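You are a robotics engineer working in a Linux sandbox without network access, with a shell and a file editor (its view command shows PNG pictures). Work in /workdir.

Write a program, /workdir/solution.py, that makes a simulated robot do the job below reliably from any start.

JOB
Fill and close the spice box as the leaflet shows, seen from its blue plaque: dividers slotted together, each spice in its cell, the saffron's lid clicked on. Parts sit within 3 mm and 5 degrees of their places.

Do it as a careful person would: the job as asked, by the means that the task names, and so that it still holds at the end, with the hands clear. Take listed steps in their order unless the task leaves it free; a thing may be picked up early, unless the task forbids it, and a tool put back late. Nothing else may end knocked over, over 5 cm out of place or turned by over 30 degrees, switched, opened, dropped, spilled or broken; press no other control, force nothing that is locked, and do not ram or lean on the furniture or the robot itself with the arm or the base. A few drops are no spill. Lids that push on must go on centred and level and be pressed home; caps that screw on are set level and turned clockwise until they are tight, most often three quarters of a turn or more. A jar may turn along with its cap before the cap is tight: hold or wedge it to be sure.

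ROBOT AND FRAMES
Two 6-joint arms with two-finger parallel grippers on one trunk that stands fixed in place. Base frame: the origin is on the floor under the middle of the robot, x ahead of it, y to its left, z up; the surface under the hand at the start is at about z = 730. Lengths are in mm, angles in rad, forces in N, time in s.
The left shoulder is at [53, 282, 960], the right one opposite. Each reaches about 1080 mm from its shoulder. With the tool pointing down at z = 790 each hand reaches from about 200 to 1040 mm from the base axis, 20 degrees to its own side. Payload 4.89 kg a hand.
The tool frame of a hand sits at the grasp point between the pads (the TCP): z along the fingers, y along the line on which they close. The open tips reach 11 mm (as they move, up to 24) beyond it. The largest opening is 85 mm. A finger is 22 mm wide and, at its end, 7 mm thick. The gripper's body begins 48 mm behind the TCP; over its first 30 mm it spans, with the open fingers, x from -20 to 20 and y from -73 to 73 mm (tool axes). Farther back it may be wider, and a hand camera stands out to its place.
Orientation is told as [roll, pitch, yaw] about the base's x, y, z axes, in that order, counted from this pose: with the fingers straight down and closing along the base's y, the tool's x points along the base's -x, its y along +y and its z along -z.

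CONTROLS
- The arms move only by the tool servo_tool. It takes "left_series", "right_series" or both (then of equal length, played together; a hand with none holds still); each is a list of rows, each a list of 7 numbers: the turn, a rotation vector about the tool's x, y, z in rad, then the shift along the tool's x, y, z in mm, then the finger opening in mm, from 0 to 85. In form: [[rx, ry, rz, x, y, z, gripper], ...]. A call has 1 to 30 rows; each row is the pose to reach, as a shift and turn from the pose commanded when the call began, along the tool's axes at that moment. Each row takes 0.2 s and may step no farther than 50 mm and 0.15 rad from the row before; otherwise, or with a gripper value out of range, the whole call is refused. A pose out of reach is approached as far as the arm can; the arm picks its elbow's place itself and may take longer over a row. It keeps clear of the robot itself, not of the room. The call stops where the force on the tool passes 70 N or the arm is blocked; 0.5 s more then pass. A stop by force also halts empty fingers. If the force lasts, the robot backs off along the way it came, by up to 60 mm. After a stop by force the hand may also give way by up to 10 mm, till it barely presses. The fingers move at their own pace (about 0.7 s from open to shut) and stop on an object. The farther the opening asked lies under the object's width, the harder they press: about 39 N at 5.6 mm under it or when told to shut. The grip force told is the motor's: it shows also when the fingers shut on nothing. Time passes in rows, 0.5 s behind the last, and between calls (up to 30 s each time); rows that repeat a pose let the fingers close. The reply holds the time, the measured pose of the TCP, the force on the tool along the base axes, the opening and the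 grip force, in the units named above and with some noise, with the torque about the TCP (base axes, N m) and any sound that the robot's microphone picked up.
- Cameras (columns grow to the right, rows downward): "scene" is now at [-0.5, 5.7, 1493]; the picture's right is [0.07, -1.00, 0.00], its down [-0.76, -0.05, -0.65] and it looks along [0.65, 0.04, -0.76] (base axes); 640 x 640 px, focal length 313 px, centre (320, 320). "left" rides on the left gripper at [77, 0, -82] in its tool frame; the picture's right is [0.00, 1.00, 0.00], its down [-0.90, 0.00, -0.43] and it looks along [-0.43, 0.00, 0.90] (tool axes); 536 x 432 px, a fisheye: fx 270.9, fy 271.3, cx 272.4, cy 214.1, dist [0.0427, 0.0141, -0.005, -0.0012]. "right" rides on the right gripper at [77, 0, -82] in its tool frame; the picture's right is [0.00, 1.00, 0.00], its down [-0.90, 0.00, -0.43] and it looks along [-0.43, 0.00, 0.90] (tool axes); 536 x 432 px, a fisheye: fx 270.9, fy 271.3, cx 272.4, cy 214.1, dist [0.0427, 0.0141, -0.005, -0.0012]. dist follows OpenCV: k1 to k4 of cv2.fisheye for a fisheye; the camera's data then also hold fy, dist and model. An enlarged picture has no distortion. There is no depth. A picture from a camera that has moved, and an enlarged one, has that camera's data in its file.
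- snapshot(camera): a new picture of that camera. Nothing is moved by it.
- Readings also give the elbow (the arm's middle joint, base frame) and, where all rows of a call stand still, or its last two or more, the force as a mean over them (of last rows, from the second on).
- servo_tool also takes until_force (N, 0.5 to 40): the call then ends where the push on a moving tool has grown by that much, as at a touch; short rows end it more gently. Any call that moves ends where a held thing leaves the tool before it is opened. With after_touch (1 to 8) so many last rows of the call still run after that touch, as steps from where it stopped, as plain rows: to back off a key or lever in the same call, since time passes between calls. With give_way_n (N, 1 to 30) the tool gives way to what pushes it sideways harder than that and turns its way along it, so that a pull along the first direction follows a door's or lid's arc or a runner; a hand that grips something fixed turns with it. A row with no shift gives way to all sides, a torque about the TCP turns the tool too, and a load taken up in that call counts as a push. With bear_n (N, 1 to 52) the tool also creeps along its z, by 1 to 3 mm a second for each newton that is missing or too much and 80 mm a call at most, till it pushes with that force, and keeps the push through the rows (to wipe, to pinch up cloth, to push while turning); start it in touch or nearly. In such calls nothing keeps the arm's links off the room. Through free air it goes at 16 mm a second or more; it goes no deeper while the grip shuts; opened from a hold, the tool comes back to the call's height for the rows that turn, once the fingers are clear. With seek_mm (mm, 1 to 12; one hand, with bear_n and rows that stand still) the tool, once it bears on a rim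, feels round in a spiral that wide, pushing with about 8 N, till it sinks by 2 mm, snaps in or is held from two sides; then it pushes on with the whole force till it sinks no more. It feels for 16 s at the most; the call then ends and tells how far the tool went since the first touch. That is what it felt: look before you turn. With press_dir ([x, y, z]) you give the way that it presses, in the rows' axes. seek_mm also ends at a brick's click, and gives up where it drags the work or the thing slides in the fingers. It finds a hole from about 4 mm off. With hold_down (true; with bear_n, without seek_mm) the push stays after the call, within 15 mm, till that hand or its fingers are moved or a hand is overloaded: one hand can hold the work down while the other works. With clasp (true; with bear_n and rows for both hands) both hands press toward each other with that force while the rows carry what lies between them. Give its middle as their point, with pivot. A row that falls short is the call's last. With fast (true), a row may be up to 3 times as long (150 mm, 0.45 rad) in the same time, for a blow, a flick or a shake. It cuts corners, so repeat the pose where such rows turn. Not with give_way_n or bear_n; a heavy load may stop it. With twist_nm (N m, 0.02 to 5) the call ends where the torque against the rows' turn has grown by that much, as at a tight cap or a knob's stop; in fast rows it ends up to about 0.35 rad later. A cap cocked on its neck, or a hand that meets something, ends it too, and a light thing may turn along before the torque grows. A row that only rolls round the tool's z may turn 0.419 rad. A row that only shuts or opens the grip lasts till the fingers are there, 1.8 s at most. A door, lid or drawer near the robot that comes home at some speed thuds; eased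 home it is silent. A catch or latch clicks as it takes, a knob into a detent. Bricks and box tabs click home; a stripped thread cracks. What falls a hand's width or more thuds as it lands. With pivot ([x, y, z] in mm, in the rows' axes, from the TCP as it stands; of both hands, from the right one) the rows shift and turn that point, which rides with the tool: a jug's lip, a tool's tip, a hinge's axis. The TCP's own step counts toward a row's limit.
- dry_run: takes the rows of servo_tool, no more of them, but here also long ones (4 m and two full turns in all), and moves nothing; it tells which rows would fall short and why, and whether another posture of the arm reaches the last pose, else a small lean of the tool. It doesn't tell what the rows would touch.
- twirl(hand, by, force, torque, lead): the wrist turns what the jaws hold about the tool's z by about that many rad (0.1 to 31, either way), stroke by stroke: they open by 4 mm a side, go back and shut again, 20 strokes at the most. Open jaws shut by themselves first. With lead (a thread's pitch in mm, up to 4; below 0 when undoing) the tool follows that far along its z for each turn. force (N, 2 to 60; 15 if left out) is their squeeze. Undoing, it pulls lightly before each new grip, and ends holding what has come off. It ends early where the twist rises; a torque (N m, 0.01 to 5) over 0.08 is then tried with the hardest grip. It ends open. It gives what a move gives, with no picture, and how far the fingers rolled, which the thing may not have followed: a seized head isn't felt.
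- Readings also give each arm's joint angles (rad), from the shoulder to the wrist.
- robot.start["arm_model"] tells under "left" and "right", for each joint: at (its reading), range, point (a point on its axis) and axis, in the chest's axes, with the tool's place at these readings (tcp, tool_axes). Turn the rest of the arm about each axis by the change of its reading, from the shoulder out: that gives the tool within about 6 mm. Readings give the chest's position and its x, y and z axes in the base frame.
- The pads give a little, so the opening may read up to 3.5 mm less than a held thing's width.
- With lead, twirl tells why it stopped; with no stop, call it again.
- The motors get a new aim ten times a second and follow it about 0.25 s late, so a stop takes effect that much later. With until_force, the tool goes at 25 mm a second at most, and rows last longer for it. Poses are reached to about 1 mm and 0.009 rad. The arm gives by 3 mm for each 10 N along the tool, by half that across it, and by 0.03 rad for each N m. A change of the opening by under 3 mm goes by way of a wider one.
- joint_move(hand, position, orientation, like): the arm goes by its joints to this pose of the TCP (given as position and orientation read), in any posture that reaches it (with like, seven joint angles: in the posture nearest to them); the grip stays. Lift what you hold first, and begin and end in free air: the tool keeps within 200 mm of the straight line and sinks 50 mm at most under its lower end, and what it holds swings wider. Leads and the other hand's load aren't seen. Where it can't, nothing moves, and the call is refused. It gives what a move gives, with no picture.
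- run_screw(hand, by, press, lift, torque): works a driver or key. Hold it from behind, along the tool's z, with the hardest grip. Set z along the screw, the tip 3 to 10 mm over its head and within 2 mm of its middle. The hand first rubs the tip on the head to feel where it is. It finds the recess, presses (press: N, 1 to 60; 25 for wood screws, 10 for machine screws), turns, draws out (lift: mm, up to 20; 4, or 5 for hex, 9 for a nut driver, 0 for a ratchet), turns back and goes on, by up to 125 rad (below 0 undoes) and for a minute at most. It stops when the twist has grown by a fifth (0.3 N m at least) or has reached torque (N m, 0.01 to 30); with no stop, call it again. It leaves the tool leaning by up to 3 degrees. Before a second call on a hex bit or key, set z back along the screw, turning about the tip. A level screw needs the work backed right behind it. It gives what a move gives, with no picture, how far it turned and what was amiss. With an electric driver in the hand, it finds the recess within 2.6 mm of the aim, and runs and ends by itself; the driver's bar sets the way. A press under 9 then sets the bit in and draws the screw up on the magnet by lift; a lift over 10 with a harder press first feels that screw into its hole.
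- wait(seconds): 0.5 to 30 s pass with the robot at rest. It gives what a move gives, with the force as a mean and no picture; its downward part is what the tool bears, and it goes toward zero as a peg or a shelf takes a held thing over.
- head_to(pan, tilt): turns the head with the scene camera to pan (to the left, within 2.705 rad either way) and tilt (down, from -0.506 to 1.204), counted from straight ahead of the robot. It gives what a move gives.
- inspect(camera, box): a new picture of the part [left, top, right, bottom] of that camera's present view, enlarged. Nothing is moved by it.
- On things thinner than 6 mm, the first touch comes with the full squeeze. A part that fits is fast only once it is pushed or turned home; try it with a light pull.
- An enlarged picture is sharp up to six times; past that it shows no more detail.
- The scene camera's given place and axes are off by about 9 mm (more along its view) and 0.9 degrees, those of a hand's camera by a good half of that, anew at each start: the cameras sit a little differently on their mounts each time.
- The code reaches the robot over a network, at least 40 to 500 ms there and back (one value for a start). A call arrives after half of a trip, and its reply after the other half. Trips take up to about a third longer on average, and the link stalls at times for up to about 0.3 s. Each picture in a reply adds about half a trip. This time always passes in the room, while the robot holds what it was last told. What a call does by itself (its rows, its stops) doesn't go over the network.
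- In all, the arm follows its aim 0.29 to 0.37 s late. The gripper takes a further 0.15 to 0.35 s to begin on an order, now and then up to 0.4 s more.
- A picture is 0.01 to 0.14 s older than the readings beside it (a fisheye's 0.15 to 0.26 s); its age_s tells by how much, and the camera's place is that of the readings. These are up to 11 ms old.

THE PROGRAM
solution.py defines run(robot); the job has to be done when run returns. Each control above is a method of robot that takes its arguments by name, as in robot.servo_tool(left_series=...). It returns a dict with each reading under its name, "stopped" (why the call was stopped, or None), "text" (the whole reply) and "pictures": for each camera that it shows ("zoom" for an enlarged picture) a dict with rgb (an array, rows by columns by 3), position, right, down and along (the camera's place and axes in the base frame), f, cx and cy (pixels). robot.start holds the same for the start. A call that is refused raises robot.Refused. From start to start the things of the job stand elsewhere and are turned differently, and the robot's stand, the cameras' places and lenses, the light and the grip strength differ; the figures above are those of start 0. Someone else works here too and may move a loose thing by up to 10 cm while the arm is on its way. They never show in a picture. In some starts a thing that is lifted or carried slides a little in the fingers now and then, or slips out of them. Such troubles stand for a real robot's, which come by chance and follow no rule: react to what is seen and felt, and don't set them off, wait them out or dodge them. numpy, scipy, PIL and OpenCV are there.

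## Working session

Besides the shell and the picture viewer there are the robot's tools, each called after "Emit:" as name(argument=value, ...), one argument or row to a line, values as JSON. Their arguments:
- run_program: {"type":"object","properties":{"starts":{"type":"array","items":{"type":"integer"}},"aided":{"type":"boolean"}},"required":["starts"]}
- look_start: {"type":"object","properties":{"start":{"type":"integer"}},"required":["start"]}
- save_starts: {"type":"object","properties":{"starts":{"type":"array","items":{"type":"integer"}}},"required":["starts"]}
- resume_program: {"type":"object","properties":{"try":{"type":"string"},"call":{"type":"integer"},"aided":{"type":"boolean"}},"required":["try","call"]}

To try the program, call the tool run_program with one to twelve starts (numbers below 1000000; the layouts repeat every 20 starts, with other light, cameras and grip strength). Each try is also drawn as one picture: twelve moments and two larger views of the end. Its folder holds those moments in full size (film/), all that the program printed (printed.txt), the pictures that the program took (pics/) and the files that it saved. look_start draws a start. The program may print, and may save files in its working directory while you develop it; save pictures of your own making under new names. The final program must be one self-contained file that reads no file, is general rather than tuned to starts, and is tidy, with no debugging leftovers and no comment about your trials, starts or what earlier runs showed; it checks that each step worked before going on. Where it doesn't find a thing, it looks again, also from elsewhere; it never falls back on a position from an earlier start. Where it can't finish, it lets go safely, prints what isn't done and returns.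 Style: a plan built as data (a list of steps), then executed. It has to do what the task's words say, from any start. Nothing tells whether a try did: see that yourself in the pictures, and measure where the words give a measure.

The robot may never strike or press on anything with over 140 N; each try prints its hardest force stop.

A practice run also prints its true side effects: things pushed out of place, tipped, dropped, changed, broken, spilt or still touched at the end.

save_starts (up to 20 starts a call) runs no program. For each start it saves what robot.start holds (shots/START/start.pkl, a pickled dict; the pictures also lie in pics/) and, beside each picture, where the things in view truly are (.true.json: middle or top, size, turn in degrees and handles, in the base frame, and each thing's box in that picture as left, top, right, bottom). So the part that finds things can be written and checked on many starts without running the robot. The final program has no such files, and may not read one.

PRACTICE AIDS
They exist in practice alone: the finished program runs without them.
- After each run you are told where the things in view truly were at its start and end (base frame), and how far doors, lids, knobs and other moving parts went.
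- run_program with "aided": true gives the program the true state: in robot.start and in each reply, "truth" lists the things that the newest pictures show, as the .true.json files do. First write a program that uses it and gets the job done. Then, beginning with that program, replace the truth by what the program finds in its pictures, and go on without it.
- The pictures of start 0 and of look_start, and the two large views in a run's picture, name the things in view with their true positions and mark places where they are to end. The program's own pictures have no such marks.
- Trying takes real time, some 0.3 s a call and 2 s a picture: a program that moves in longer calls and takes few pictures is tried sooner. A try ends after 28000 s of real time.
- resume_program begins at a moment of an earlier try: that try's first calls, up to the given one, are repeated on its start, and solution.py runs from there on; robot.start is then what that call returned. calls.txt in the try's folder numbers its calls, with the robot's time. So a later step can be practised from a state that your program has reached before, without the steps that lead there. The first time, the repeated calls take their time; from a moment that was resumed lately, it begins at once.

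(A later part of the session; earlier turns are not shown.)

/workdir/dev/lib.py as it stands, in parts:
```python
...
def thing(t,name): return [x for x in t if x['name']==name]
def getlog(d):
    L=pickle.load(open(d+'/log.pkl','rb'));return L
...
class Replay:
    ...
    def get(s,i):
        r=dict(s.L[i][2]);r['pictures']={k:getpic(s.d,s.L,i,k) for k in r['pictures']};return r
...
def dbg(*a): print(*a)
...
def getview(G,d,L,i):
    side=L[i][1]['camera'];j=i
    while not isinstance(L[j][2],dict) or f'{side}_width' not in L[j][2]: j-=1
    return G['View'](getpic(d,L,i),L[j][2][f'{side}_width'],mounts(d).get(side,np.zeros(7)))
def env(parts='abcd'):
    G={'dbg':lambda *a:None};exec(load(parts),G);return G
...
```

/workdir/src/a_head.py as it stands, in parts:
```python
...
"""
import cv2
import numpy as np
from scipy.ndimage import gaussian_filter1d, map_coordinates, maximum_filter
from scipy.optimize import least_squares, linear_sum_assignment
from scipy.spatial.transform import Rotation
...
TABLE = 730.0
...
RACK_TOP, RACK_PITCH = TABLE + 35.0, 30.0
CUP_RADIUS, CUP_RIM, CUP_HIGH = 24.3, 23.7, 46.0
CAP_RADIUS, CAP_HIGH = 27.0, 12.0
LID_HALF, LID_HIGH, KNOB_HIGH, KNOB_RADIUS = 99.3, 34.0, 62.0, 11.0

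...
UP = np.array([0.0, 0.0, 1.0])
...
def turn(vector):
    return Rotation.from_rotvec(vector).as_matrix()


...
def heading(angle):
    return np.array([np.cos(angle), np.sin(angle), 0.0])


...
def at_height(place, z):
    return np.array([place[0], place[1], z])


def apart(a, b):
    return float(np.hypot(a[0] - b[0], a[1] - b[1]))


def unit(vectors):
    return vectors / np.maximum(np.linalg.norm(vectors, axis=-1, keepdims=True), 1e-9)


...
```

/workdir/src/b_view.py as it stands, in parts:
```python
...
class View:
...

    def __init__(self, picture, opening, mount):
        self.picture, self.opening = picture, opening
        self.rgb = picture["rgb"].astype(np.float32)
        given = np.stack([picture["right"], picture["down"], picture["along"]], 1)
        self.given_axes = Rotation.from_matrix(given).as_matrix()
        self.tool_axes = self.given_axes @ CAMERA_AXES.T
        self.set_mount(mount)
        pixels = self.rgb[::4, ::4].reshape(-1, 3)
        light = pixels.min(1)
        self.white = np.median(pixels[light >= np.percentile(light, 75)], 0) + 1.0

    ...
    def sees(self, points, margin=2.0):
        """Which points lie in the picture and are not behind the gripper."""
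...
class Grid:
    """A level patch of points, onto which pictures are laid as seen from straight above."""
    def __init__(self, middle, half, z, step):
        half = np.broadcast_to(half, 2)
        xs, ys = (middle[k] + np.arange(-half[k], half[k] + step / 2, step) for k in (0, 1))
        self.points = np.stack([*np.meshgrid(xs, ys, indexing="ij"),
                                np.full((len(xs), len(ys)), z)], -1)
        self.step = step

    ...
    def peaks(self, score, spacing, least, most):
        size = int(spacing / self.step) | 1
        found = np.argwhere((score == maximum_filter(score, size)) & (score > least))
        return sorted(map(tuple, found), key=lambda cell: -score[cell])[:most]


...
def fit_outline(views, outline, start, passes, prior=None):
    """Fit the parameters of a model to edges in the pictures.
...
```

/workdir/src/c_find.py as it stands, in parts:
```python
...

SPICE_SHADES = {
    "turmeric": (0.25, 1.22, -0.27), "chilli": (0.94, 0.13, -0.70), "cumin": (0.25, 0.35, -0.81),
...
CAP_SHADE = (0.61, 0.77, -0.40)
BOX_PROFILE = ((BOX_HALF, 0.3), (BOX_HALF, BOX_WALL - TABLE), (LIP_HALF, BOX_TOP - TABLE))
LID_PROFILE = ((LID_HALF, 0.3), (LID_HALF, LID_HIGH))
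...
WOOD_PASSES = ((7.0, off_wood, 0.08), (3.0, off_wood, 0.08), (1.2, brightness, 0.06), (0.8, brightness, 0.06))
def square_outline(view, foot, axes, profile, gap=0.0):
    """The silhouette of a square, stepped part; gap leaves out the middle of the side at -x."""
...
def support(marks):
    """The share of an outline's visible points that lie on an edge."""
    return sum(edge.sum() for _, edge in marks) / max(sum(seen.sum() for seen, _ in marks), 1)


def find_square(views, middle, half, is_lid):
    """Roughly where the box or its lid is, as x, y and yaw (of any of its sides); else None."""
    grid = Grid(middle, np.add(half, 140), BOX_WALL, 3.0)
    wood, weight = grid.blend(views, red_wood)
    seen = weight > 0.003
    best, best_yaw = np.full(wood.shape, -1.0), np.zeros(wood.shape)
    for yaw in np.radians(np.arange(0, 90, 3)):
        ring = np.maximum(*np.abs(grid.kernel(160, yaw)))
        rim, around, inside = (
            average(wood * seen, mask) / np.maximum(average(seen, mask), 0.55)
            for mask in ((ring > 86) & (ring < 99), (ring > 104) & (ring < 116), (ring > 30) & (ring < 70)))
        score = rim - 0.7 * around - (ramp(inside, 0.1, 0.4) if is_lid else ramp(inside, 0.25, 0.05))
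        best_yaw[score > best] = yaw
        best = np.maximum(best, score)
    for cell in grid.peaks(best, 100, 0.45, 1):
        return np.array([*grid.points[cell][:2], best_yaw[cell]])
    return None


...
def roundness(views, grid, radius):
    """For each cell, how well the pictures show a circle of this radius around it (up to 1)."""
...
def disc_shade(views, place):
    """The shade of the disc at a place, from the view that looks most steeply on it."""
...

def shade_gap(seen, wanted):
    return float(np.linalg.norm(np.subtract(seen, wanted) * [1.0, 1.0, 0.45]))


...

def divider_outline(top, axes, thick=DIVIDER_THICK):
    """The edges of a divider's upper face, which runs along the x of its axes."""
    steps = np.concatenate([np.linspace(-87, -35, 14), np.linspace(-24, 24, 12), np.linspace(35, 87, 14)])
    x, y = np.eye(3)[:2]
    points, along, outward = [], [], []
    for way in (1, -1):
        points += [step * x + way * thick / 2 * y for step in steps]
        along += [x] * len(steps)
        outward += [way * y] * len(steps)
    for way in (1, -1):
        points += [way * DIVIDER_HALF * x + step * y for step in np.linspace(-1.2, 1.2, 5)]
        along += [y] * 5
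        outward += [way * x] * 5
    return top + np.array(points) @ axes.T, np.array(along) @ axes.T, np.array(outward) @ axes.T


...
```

View /workdir/tmp/m.png

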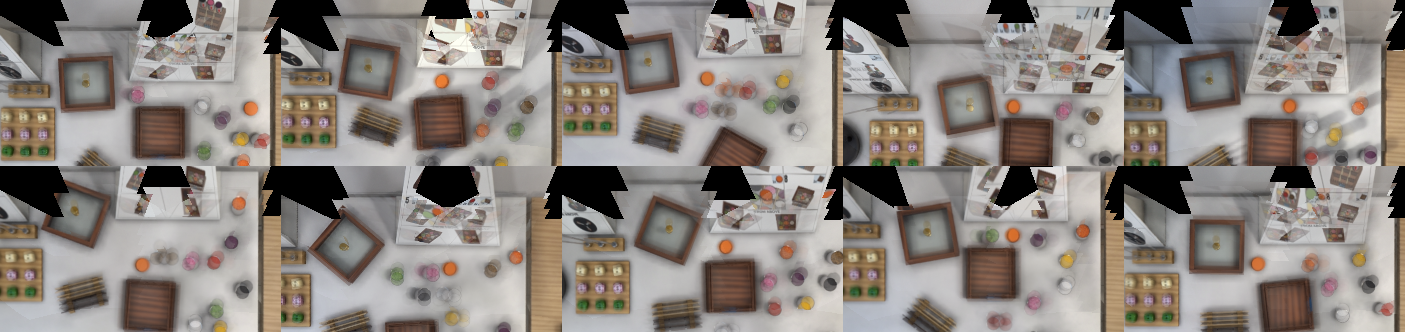

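```bash
cd /workdir && python3 - <<'E'
import sys;sys.path.insert(0,'dev')
from lib import *
L=getlog('runs/012_start24')
print(L[466][2]['text'].split('\n')[-3:], L[465][2]['text'].split('\n')[-4:],[k for k in L[465][2] if not k.startswith(('left','right'))],L[465][2].get('heard'), L[466][2]['right_position'])
E
python3 - <<'E'
p='/workdir/src/a_head.py';s=open(p).read()
s=s.replace("CAP_RADIUS, CAP_HIGH = 27.0, 12.0","CAP_RADIUS, CAP_HIGH, CAP_OVER = 27.0, 12.0, 3.0")
s=s.replace("LID_HALF, LID_HIGH, KNOB_HIGH, KNOB_RADIUS = 99.3, 34.0, 62.0, 11.0","LID_HALF, LID_HIGH, KNOB_HIGH, KNOB_WIDE = 99.3, 38.8, 62.0, 26.5")
s=s.replace("CUP_RADIUS, CUP_RIM, CUP_HIGH = 24.3, 23.7, 46.0","CUP_WIDE, CUP_RIM, CUP_HIGH = 48.6, 23.7, 46.0")
open(p,'w').write(s)

p='/workdir/src/b_view.py';s=open(p).read()
s=s.replace("def __init__(self, picture, opening, mount):","def __init__(self, picture, opening, mount, white=None):")
s=s.replace("self.white = np.median(pixels[light >= np.percentile(light, 75)], 0) + 1.0","self.white = np.median(pixels[light >= np.percentile(light, 75)], 0) + 1.0 if white is None else white")
open(p,'w').write(s)

p='/workdir/src/c_find.py';s=open(p).read()
a=s.index("SPICE_SHADES =");b=s.index("BOX_PROFILE =")
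s=s[:a]+'''Disc = namedtuple("Disc", "shade radius high wide depth")  # depth: how far down the fingers take it
DISCS = {name: Disc(seen, CUP_RIM, CUP_HIGH, CUP_WIDE, 13.0) for name, seen in {
    "turmeric": (0.25, 1.22, -0.27), "chilli": (0.94, 0.13, -0.70), "cumin": (0.25, 0.35, -0.81),
    "cardamom": (-0.25, 0.59, -0.60), "saffron": (0.69, 0.71, -0.41), "salt": (0.0, 0.0, 0.14),
    "nigella": (0.01, -0.03, -1.12), "rose": (0.61, -0.28, -0.26), "sumac": (0.43, -0.33, -0.88)}.items()}
DISCS["cap"] = Disc((0.61, 0.77, -0.40), CAP_RADIUS, CAP_HIGH, 2 * CAP_RADIUS, 9.0)
'''+s[b:]
a=s.index("def shade_gap(");b=s.index("def divider_outline(")
s=s[:a]+'''def has_shade(seen, disc):
    """Whether a shade is that of a disc, and no other spice's is clearly nearer."""
    def gap(other):
        return np.linalg.norm(np.subtract(seen, other.shade) * [1.0, 1.0, 0.45])

    return gap(disc) < min(0.3, min(map(gap, DISCS.values())) + 0.12)


def round_places(views, middle, half, z, radius):
    """Where circles show at one height: a list of (roundness, place, shade), the roundest first."""
    grid = Grid(middle, np.add(half, radius + 6), z, 1.25)
    score = roundness(views, grid, radius)
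    return [(score[cell], grid.points[cell], disc_shade(views, grid.points[cell]))
            for cell in grid.peaks(score, 60, 0.3, 40)]


def circle_outline(_, circle):
    angles = np.linspace(0, 2 * np.pi, 72, endpoint=False)
    outward = np.stack([np.cos(angles), np.sin(angles), 0 * angles], 1)
    return circle[:3] + circle[3] * outward, np.cross(UP, outward), outward


def fit_disc(views, place, disc):
    """The middle of a disc's upper face, or None; its height is measured if there are several views."""
    ring = circle_outline(None, np.append(place, disc.radius))[0]
    clear = sorted((view for view in views if view.sees(ring).mean() > 0.8),
                   key=lambda view: unit(place - view.at)[2])[:3]
    if len(clear) < min(len(views), 2):
        return None
    stiff = 0.05 if len(views) > 1 else 30.0
    circle, marks = fit_outline(clear, circle_outline, [*place, disc.radius],
                                ((3.0, any_change, 0.03), (1.2, any_change, 0.03)),
                                lambda circle: [stiff * (circle[2] - place[2])])
    shares = sorted(support([mark]) for mark in marks)
    dbg('   disc', circle, shares)
    return circle[:3] if abs(circle[3] - disc.radius) < 1.7 and min(shares[-2:]) > 0.45 else None


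def find_disc(views, circles, disc):
    """The first of the round places that proves to be this disc; else None."""
    for _, place, seen in circles:
        top = fit_disc(views, place, disc) if has_shade(seen, disc) else None
        if top is not None and abs(top[2] - place[2]) < 7:
            return at_height(top, TABLE + disc.high) if abs(top[2] - TABLE - disc.high) < 5 else top
    return None


'''+s[b:]
s=s.replace('''def find_square(''','''def fit_square(views, outline, guess):
    """The box or its lid near a guess, as x, y and yaw; None unless enough of it shows."""
    place, marks = fit_outline(views, outline, guess, WOOD_PASSES)
    facing = np.concatenate([outline(view, place)[2][edge] @ heading(place[2])
                             for view, (_, edge) in zip(views, marks)])
    sides = min((np.abs(facing) > 0.5).sum(), (np.abs(facing) < 0.5).sum())
    dbg('   square', place, support(marks), sides)
    return place if support(marks) > 0.5 and sides >= 10 else None


def fit_lid(views, top, axes):
    """The lid, which may lean, near a guess: the middle of its top and its axes; or None."""
    def placed(change):
        return top + change[:3], turn(change[3:]) @ axes

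    def outline(view, change):
        middle, turned = placed(change)
        return square_outline(view, middle - LID_HIGH * turned[:, 2], turned, LID_PROFILE)

    change, marks = fit_outline(views, outline, np.zeros(6), ((12.0, off_wood, 0.08),) + WOOD_PASSES,
                                lambda change: change * [0.05, 0.05, 0.05, 10, 10, 2])
    dbg('   lid', change, support(marks))
    return placed(change) if support(marks) > 0.6 else None


def find_square(''')
open(p,'w').write(s)

p='/workdir/src/a_head.py';s=open(p).read()
s=s.replace("import cv2\n","from collections import namedtuple\n\nimport cv2\n").replace("least_squares, linear_sum_assignment","least_squares")
open(p,'w').write(s)
E
cat > dev/t_disc.py <<'E'
import sys,time;sys.path.insert(0,'dev')
from lib import *
G=env();globals().update(G)
NM={'rose':'rose petal cup','cap':'saffron cup lid'}
last=[]
G['dbg']=lambda *a:last.append(a)
for d in sorted(glob.glob(sys.argv[1])):
    L=getlog(d);I=[i for i in range(1,45) if L[i][2]['pictures']];I=I[:3]+I[-3:]
    V=[getview(G,d,L,i) for i in I];T=L[0][2]['truth'];t0=time.time()
    C={k:round_places(V,(630,-85),(420,400),730+k[0],k[1]) for k in {(x.high,x.radius) for x in DISCS.values()}}
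    out=[]
    for n,x in DISCS.items():
        last.clear();p=find_disc(V,C[x.high,x.radius],x);t=thing(T,NM.get(n,n+' cup'))[0]
        if p is None or apart(p,t['centre'])>4: out.append(f"\n   {n} BAD {p} {t['centre']} {[(a[1],np.round(a[2],2)) for a in last]}")
        else: a=last[-1];out.append(f"{n[:3]} {apart(p,t['centre']):.0f}/{a[1][2]-730-x.high:.0f}/{a[1][3]:.1f}/{min(a[2][-2:]):.1f}")
    print(d[-7:],f'{time.time()-t0:.0f}s',' '.join(out))
E
python3 dev/t_disc.py 'runs/01[12]_*'
```

```text
['chest axes: [[1.0, 0.0, 0.0], [0.0, 1.0, 0.0], [0.0, 0.0, 1.0]]', 'head pan, tilt: [0.166, 0.939]', "stopped in row 8 (right hand): the force on the tool changed by as much as was asked; the commanded pose now lies on the row's line, as far along as the tool got"] ['chest axes: [[1.0, 0.0, 0.0], [0.0, 1.0, 0.0], [0.0, 0.0, 1.0]]', 'head pan, tilt: [0.166, 0.939]', 'heard: snap', "stopped in row 8 (right hand): the force on the tool changed by as much as was asked; the commanded pose now lies on the row's line, as far along as the tool got"] ['stopped', 'text', 'clock', 'chest position', 'chest axes', 'head pan, tilt', 'heard', 'stopped in row 8 (right hand)', 'truth', 'pictures'] snap [597.1, 145.7, 810.0]
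_start0 11s 
   turmeric BAD None [597.0, -240.0, 753.0] [] 
   chilli BAD None [593.0, -316.0, 753.0] [] cum 1/0/23.6/1.0 car 1/-0/24.2/0.9 saf 1/1/24.0/0.9 sal 1/-1/22.4/1.0 nig 2/1/23.1/1.0 ros 1/2/24.1/0.8 sum 1/1/23.5/0.9 
   cap BAD None [718.0, -289.0, 736.0] [(array([ 489.23, -254.63,  745.28,   26.19]), array([0.17, 0.93]))]
start21 11s tur 2/0/23.8/0.9 chi 1/-1/23.8/1.0 cum 2/1/23.8/0.9 car 1/1/24.2/0.9 saf 2/1/23.9/0.7 sal 2/-1/22.6/0.9 nig 1/0/23.4/1.0 
   rose BAD None [421.0, -246.0, 753.0] [] sum 2/2/23.8/0.9 cap 1/-1/26.6/0.9
start22 12s tur 1/4/23.3/0.9 chi 1/2/23.3/1.0 cum 1/1/23.7/1.0 car 1/1/24.3/0.9 saf 1/2/23.6/0.8 sal 1/-0/22.3/0.9 nig 1/2/23.3/1.0 ros 1/2/24.0/0.8 sum 1/0/23.7/1.0 
   cap BAD None [835.0, 132.0, 736.0] []
start23 11s tur 2/-0/23.6/0.9 chi 3/1/23.3/0.8 cum 2/1/23.6/0.8 car 2/2/23.9/0.7 saf 1/-0/23.5/1.0 sal 1/-1/22.4/0.9 nig 1/0/23.2/1.0 ros 2/2/23.9/0.7 
   sumac BAD None [322.0, -149.0, 753.0] [] cap 1/0/26.4/0.9
start24 11s tur 3/3/23.6/0.7 chi 3/2/23.3/0.9 
   cumin BAD None [337.0, -174.0, 753.0] [(array([805.89, 118.89, 773.72,  24.18]), array([0.4 , 0.42])), (array([953.35,  58.64, 778.86,  23.94]), array([0.08, 0.51])), (array([810.55, -88.64, 775.45,  22.84]), array([0.35, 0.42, 0.51]))] car 2/2/23.5/0.8 saf 3/3/23.5/0.9 sal 3/-1/23.0/0.9 nig 2/1/23.2/1.0 ros 2/2/24.2/0.8 sum 2/1/23.6/1.0 cap 2/1/26.5/0.9
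start25 10s tur 2/0/23.4/0.9 chi 2/3/22.9/0.9 cum 1/0/23.3/1.0 car 2/-1/24.1/0.9 saf 2/1/23.7/0.9 sal 2/-2/22.6/0.9 nig 2/-0/23.0/0.9 ros 2/0/24.4/0.8 sum 2/-2/23.2/0.9 
   cap BAD None [754.0, 145.0, 736.0] [(array([ 993.8 , -242.57,  745.61,   25.83]), array([0.07, 0.14, 0.92]))]
start26 11s tur 3/3/23.2/0.8 chi 2/2/23.1/0.9 cum 2/1/23.3/0.9 car 2/0/24.2/0.9 saf 3/-0/23.3/0.8 sal 1/-1/22.1/0.8 nig 2/1/23.3/0.9 ros 2/1/24.3/0.9 sum 2/1/23.3/0.9 cap 1/-2/27.4/0.8
start27 10s 
   turmeric BAD None [601.0, -249.0, 753.0] [] chi 2/1/23.4/1.0 cum 2/3/23.3/0.7 car 3/-0/24.0/0.9 saf 1/2/23.5/1.0 sal 2/-2/22.2/0.8 nig 2/1/23.1/1.0 ros 2/2/23.7/0.8 sum 2/1/23.3/0.8 cap 1/-1/26.5/0.8
start28 11s tur 1/3/23.2/0.9 chi 1/1/23.0/1.0 cum 1/-0/23.4/1.0 car 1/1/24.2/0.9 saf 1/3/23.6/0.7 sal 2/-1/22.3/0.9 nig 1/0/22.8/1.0 ros 1/3/23.7/0.8 sum 1/1/23.1/1.0 cap 2/-1/26.4/0.8
start29 11s tur 1/3/23.1/0.8 
   chilli BAD None [579.0, -313.0, 753.0] [] cum 1/-1/23.7/0.8 car 0/-0/24.2/0.8 saf 0/0/23.5/0.8 sal 1/-2/22.4/0.9 nig 1/0/23.2/1.0 ros 1/2/23.9/0.7 
   sumac BAD None [338.0, -108.0, 753.0] [] 
   cap BAD None [758.0, 177.0, 736.0] [(array([754.32, -28.52, 743.79,  26.75]), array([0.24, 0.33, 0.69]))]
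```

```bash
cd /workdir && ls -la . src dev && cat src/a_head.py src/b_view.py
```

```text
.:
total 80
drwxr-xr-x  9 agent agent  4096 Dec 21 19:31 .
drwxr-xr-x 22 root  root   4096 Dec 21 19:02 ..
drwxr-xr-x  2 agent agent  4096 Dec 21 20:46 dev
drwxr-xr-x  2 agent agent  4096 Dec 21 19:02 pics
drwxr-xr-x 36 agent agent  4096 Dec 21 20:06 runs
drwxr-xr-x 22 agent agent  4096 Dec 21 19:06 shots
-rw-r--r--  1 agent agent 44350 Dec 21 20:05 solution.py
drwxr-xr-x  2 agent agent  4096 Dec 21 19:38 src
drwxr-xr-x  3 agent agent  4096 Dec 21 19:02 start0
drwxr-xr-x  2 agent agent  4096 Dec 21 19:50 tmp

dev:
total 84
drwxr-xr-x 2 agent agent 4096 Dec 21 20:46 .
drwxr-xr-x 9 agent agent 4096 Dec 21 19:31 ..
-rw-r--r-- 1 agent agent 2529 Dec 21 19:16 ba0.py
-rw-r--r-- 1 agent agent 2725 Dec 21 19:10 base.py
-rw-r--r-- 1 agent agent  405 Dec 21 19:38 build.py
-rw-r--r-- 1 agent agent 1777 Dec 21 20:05 harness.py
-rw-r--r-- 1 agent agent  513 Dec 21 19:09 leaf.py
-rw-r--r-- 1 agent agent 1997 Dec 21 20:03 lib.py
-rw-r--r-- 1 agent agent  512 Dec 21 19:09 mont.py
-rw-r--r-- 1 agent agent 1743 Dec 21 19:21 rect.py
-rw-r--r-- 1 agent agent  234 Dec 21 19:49 show.py
-rw-r--r-- 1 agent agent 1593 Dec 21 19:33 t_coarse.py
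-rw-r--r-- 1 agent agent 1221 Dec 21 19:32 t_col.py
-rw-r--r-- 1 agent agent  946 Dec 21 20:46 t_disc.py
-rw-r--r-- 1 agent agent 1015 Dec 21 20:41 t_div.py
-rw-r--r-- 1 agent agent 1128 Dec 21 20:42 t_hd.py
-rw-r--r-- 1 agent agent 1308 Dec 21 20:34 t_held.py
-rw-r--r-- 1 agent agent 1040 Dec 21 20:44 t_lid.py
-rw-r--r-- 1 agent agent  592 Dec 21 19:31 t_ortho.py
-rw-r--r-- 1 agent agent  471 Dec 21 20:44 t_ortho2.py
-rw-r--r-- 1 agent agent  957 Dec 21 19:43 t_reach.py

src:
total 64
drwxr-xr-x 2 agent agent  4096 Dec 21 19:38 .
drwxr-xr-x 9 agent agent  4096 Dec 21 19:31 ..
-rw-r--r-- 1 agent agent  2290 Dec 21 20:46 a_head.py
-rw-r--r-- 1 agent agent  9080 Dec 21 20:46 b_view.py
-rw-r--r-- 1 agent agent 13321 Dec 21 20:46 c_find.py
-rw-r--r-- 1 agent agent  7543 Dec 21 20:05 d_hand.py
-rw-r--r-- 1 agent agent 13807 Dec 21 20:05 e_job.py
"""Fill and close the masala box with two arms, guided by the hand cameras and by touch.

Lengths are in mm, angles in rad, forces in N.  The left hand fits the dividers and the
box lid, the right hand the cups and the saffron's lid.  PLAN, at the end, lists the steps.
"""
from collections import namedtuple

import cv2
import numpy as np
from scipy.ndimage import gaussian_filter1d, map_coordinates, maximum_filter
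from scipy.optimize import least_squares
from scipy.spatial.transform import Rotation

# ---------------------------------------------------------------- the parts

TABLE = 730.0
BOX_HALF, BOX_WALL = 99.3, TABLE + 30.7
LIP_HALF, BOX_TOP = 93.7, TABLE + 37.0
BOX_FLOOR = TABLE + 7.0
PLAQUE_HALF = 26.0
GROOVE, CELL = 29.4, 59.1
DIVIDER_HALF, DIVIDER_THICK, DIVIDER_HIGH = 89.6, 5.0, 30.0
RACK_TOP, RACK_PITCH = TABLE + 35.0, 30.0
CUP_WIDE, CUP_RIM, CUP_HIGH = 48.6, 23.7, 46.0
CAP_RADIUS, CAP_HIGH, CAP_OVER = 27.0, 12.0, 3.0
LID_HALF, LID_HIGH, KNOB_HIGH, KNOB_WIDE = 99.3, 38.8, 62.0, 26.5

# ---------------------------------------------------------------- geometry

UP = np.array([0.0, 0.0, 1.0])
TOOL_DOWN = np.diag([-1.0, 1.0, -1.0])
CAMERA_AT = np.array([77.0, 0.0, -82.0])
CAMERA_AXES = Rotation.from_matrix(
    np.array([[0, 1, 0], [-0.9022, 0, -0.4314], [-0.4314, 0, 0.9022]]).T).as_matrix()


def turn(vector):
    return Rotation.from_rotvec(vector).as_matrix()


def turn_vector(matrix):
    return Rotation.from_matrix(matrix).as_rotvec()


def tool_axes(yaw, pitch=0.0, roll=0.0):
    return Rotation.from_euler("xyz", [roll, pitch, yaw]).as_matrix() @ TOOL_DOWN


def heading(angle):
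    return np.array([np.cos(angle), np.sin(angle), 0.0])


def wrap(angle, period=2 * np.pi):
    return (angle + period / 2) % period - period / 2


def at_height(place, z):
    return np.array([place[0], place[1], z])


def apart(a, b):
    return float(np.hypot(a[0] - b[0], a[1] - b[1]))


def unit(vectors):
    return vectors / np.maximum(np.linalg.norm(vectors, axis=-1, keepdims=True), 1e-9)


def ramp(value, zero, one):
    return np.clip((value - zero) / (one - zero), 0.0, 1.0)


def fingertip(opening):
    """How far the fingertips reach beyond the TCP."""
    return float(np.interp(opening, [0, 25, 50, 62, 72, 85], [24.2, 23.8, 21.0, 18.6, 15.8, 11.0]))


# ---------------------------------------------------------------- pictures

class View:
    """A hand camera's picture with the poses of the tool and of the camera."""

    def __init__(self, picture, opening, mount, white=None):
        self.picture, self.opening = picture, opening
        self.rgb = picture["rgb"].astype(np.float32)
        given = np.stack([picture["right"], picture["down"], picture["along"]], 1)
        self.given_axes = Rotation.from_matrix(given).as_matrix()
        self.tool_axes = self.given_axes @ CAMERA_AXES.T
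        self.set_mount(mount)
        pixels = self.rgb[::4, ::4].reshape(-1, 3)
        light = pixels.min(1)
        self.white = np.median(pixels[light >= np.percentile(light, 75)], 0) + 1.0 if white is None else white

    def set_mount(self, mount):
        """mount: the camera's shift and turn on the hand, then the table's offset in height."""
        given_at = np.asarray(self.picture["position"], float) - mount[6] * UP
        self.tool_at = given_at - self.tool_axes @ CAMERA_AT
        self.at = given_at + self.given_axes @ mount[:3]
        self.axes = self.given_axes @ turn(mount[3:6])

    def project(self, points):
        lens = self.picture
        ray = (points - self.at) @ self.axes
        if "dist" in lens:
            side = np.maximum(np.hypot(ray[..., 0], ray[..., 1]), 1e-9)
            angle = np.minimum(np.arctan2(side, ray[..., 2]), 1.5)
            scale = angle * np.polyval([*lens["dist"][::-1], 1.0], angle ** 2) / side
        else:
            scale = 1.0 / np.maximum(ray[..., 2], 1e-3)
        focal = np.array([lens["f"], lens.get("fy", lens["f"])])
        return ray[..., :2] * scale[..., None] * focal + [lens["cx"], lens["cy"]]

    def sees(self, points, margin=2.0):
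        """Which points lie in the picture and are not behind the gripper."""
        pixel = self.project(points)
        rows, columns = self.rgb.shape[:2]
        seen = ((pixel > 3) & (pixel < [columns - 4, rows - 4])).all(-1)
        if "dist" in self.picture:
            seen &= np.linalg.norm(pixel - [columns / 2, rows / 2], axis=-1) < 285
        eye = (self.at - self.tool_at) @ self.tool_axes
        ray = (points - self.at) @ self.tool_axes
        for x in (13.0, 0.0, -13.0):
            share = (x - eye[0]) / np.minimum(ray[..., 0], -1e-6)
            side = np.abs(eye[1] + share * ray[..., 1]) - self.opening / 2
            depth = eye[2] + share * ray[..., 2]
            back = fingertip(self.opening) - depth
            finger = (back > -margin) & (side > -margin) & ((side < 9 + margin + 0.6 * back) | (back > 30))
            seen &= ~((share < 1) & (finger | (depth < -40)))
        return seen

    def colours(self, points):
        pixel = self.project(points).astype(np.float32).reshape(-1, points.shape[-2], 2)
        found = cv2.remap(self.rgb, pixel[..., 0], pixel[..., 1], cv2.INTER_LINEAR,
                          borderMode=cv2.BORDER_REPLICATE)
        return found.reshape(points.shape) / self.white


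class Grid:
    """A level patch of points, onto which pictures are laid as seen from straight above."""

    def __init__(self, middle, half, z, step):
        half = np.broadcast_to(half, 2)
        xs, ys = (middle[k] + np.arange(-half[k], half[k] + step / 2, step) for k in (0, 1))
        self.points = np.stack([*np.meshgrid(xs, ys, indexing="ij"),
                                np.full((len(xs), len(ys)), z)], -1)
        self.step = step

    def blend(self, views, feature, margin=6.0):
        """The weighted mean of a feature over the views, and the sum of the weights."""
        total, weights = 0.0, 0.0
        for view in views:
            steep = -unit(self.points - view.at)[..., 2]
            weight = (view.sees(self.points, margin) * steep ** 6).astype(np.float32)
            value = feature(view.colours(self.points))
            total = total + value * (weight if value.ndim == 2 else weight[..., None])
            weights = weights + weight
        safe = np.maximum(weights, 1e-6)
        return total / (safe if total.ndim == 2 else safe[..., None]), weights

    def kernel(self, reach, angle=0.0):
        """Coordinates along and across a heading, over a square that reaches so far."""
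        steps = int(reach / self.step)
        x, y = np.mgrid[-steps:steps + 1, -steps:steps + 1] * self.step
        return x * np.cos(angle) + y * np.sin(angle), y * np.cos(angle) - x * np.sin(angle)

    def peaks(self, score, spacing, least, most):
        size = int(spacing / self.step) | 1
        found = np.argwhere((score == maximum_filter(score, size)) & (score > least))
        return sorted(map(tuple, found), key=lambda cell: -score[cell])[:most]


def average(image, mask):
    """The mean of an image under a mask laid on each of its cells."""
    kernel = mask.astype(np.float32) / np.abs(mask).sum()
    return cv2.filter2D(image.astype(np.float32), -1, kernel, borderType=cv2.BORDER_CONSTANT)


def brightness(colour):
    return colour.mean(-1)


def any_change(colour):
    """A feature of three parts, whose change counts whichever way it goes."""
    return np.sqrt(colour)


def warmth(colour):
    return (colour[..., 0] - colour[..., 2]) / (colour[..., 0] + colour[..., 2] + 0.1)


def shade(colour):
    """Red against green, green against blue and brightness, each as a logarithm."""
    logs = np.log(colour + 0.05)
    return np.stack([logs[..., 0] - logs[..., 1], logs[..., 1] - logs[..., 2],
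                     np.log(brightness(colour) + 0.05)], -1)


def red_wood(colour):
    red, yellow, light = np.moveaxis(shade(colour), -1, 0)
    return ramp(red, 0.06, 0.16) * ramp(red - yellow, -0.04, 0.04) * ramp(light, -0.1, -0.3)


def off_wood(colour):
    """Rises from wood to the table, whether that is lit or in shadow."""
    return np.clip(colour[..., 2], 0.3, 0.6) - np.clip(warmth(colour), 0.04, 0.2)


def blueness(colour):
    return ramp((colour[..., 2] - colour[..., 0]) / (colour[..., 2] + colour[..., 0] + 0.1), 0.12, 0.28)


def find_edges(view, points, along, outward, reach, feature, blur=0.7):
    """Seek the steepest rise of a feature across an outline, within reach (mm) of each point.

    Gives the pixels found, the outline's normals in the picture and the heights of the rises.
    """
    pixel = view.project(points)
    tangent = unit(view.project(points + along) - pixel)
    normal = tangent[:, ::-1] * [-1, 1]
    per_mm = ((view.project(points + outward) - pixel) * normal).sum(1)
    normal *= np.sign(per_mm)[:, None]
    scale = np.median(view.picture["f"] / np.linalg.norm(points - view.at, axis=1))
    reach = max(reach * scale, 1.5)
    offsets = np.arange(-reach - 4 * blur, reach + 4 * blur, 0.25)
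    spots = (pixel[:, None, None] + offsets[:, None, None] * normal[:, None, None]
             + np.array([-1.0, 0.0, 1.0])[:, None] * tangent[:, None, None])
    colour = np.stack([map_coordinates(view.rgb[..., k], [spots[..., 1], spots[..., 0]], order=1,
                                       mode="nearest") for k in range(3)], -1).mean(2) / view.white
    slope = gaussian_filter1d(feature(colour), 4 * blur, axis=1, order=1, mode="nearest") * 10 * blur
    if slope.ndim == 3:
        slope = np.linalg.norm(slope, axis=-1)
    best = np.where(np.abs(offsets) <= reach, slope, -np.inf).argmax(1)
    before, peak, after = (slope[np.arange(len(best)), best + k] for k in (-1, 0, 1))
    true_peak = (peak >= before) & (peak >= after)
    shift = offsets[best] + 0.125 * (before - after) / np.minimum(before - 2 * peak + after, -1e-9) * true_peak
    return pixel + shift[:, None] * normal, normal, peak * true_peak


def fit_outline(views, outline, start, passes, prior=None):
    """Fit the parameters of a model to edges in the pictures.

    outline(view, parameters) gives points, their tangents and their outward normals; passes lists
    (reach, feature, least rise).  Gives the parameters and, for each view, which points were
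    in sight and which of them lie on an edge.
    """
    values = np.array(start, float)
    for reach, feature, least in passes:
        found = []
        for view in views:
            points, along, outward = outline(view, values)
            pixel, normal, rise = find_edges(view, points, along, outward, reach, feature)
            seen = view.sees(points)
            found.append((pixel, normal, seen, seen & (rise > least)))

        def misses(trial):
            return [((view.project(outline(view, trial)[0]) - pixel) * normal).sum(1)
                    for view, (pixel, normal, _, _) in zip(views, found)]

        def residuals(trial):
            used = [miss[edge] for miss, (_, _, _, edge) in zip(misses(trial), found)]
            return np.concatenate(used + [0.01 * (trial - start), prior(trial) if prior else []])

        values = least_squares(residuals, values, loss="cauchy", f_scale=0.4 * max(reach, 1.0),
                               x_scale="jac", max_nfev=25).x
    return values, [(seen, edge & (np.abs(miss) < 0.9))
                    for miss, (_, _, seen, edge) in zip(misses(values), found)]
```

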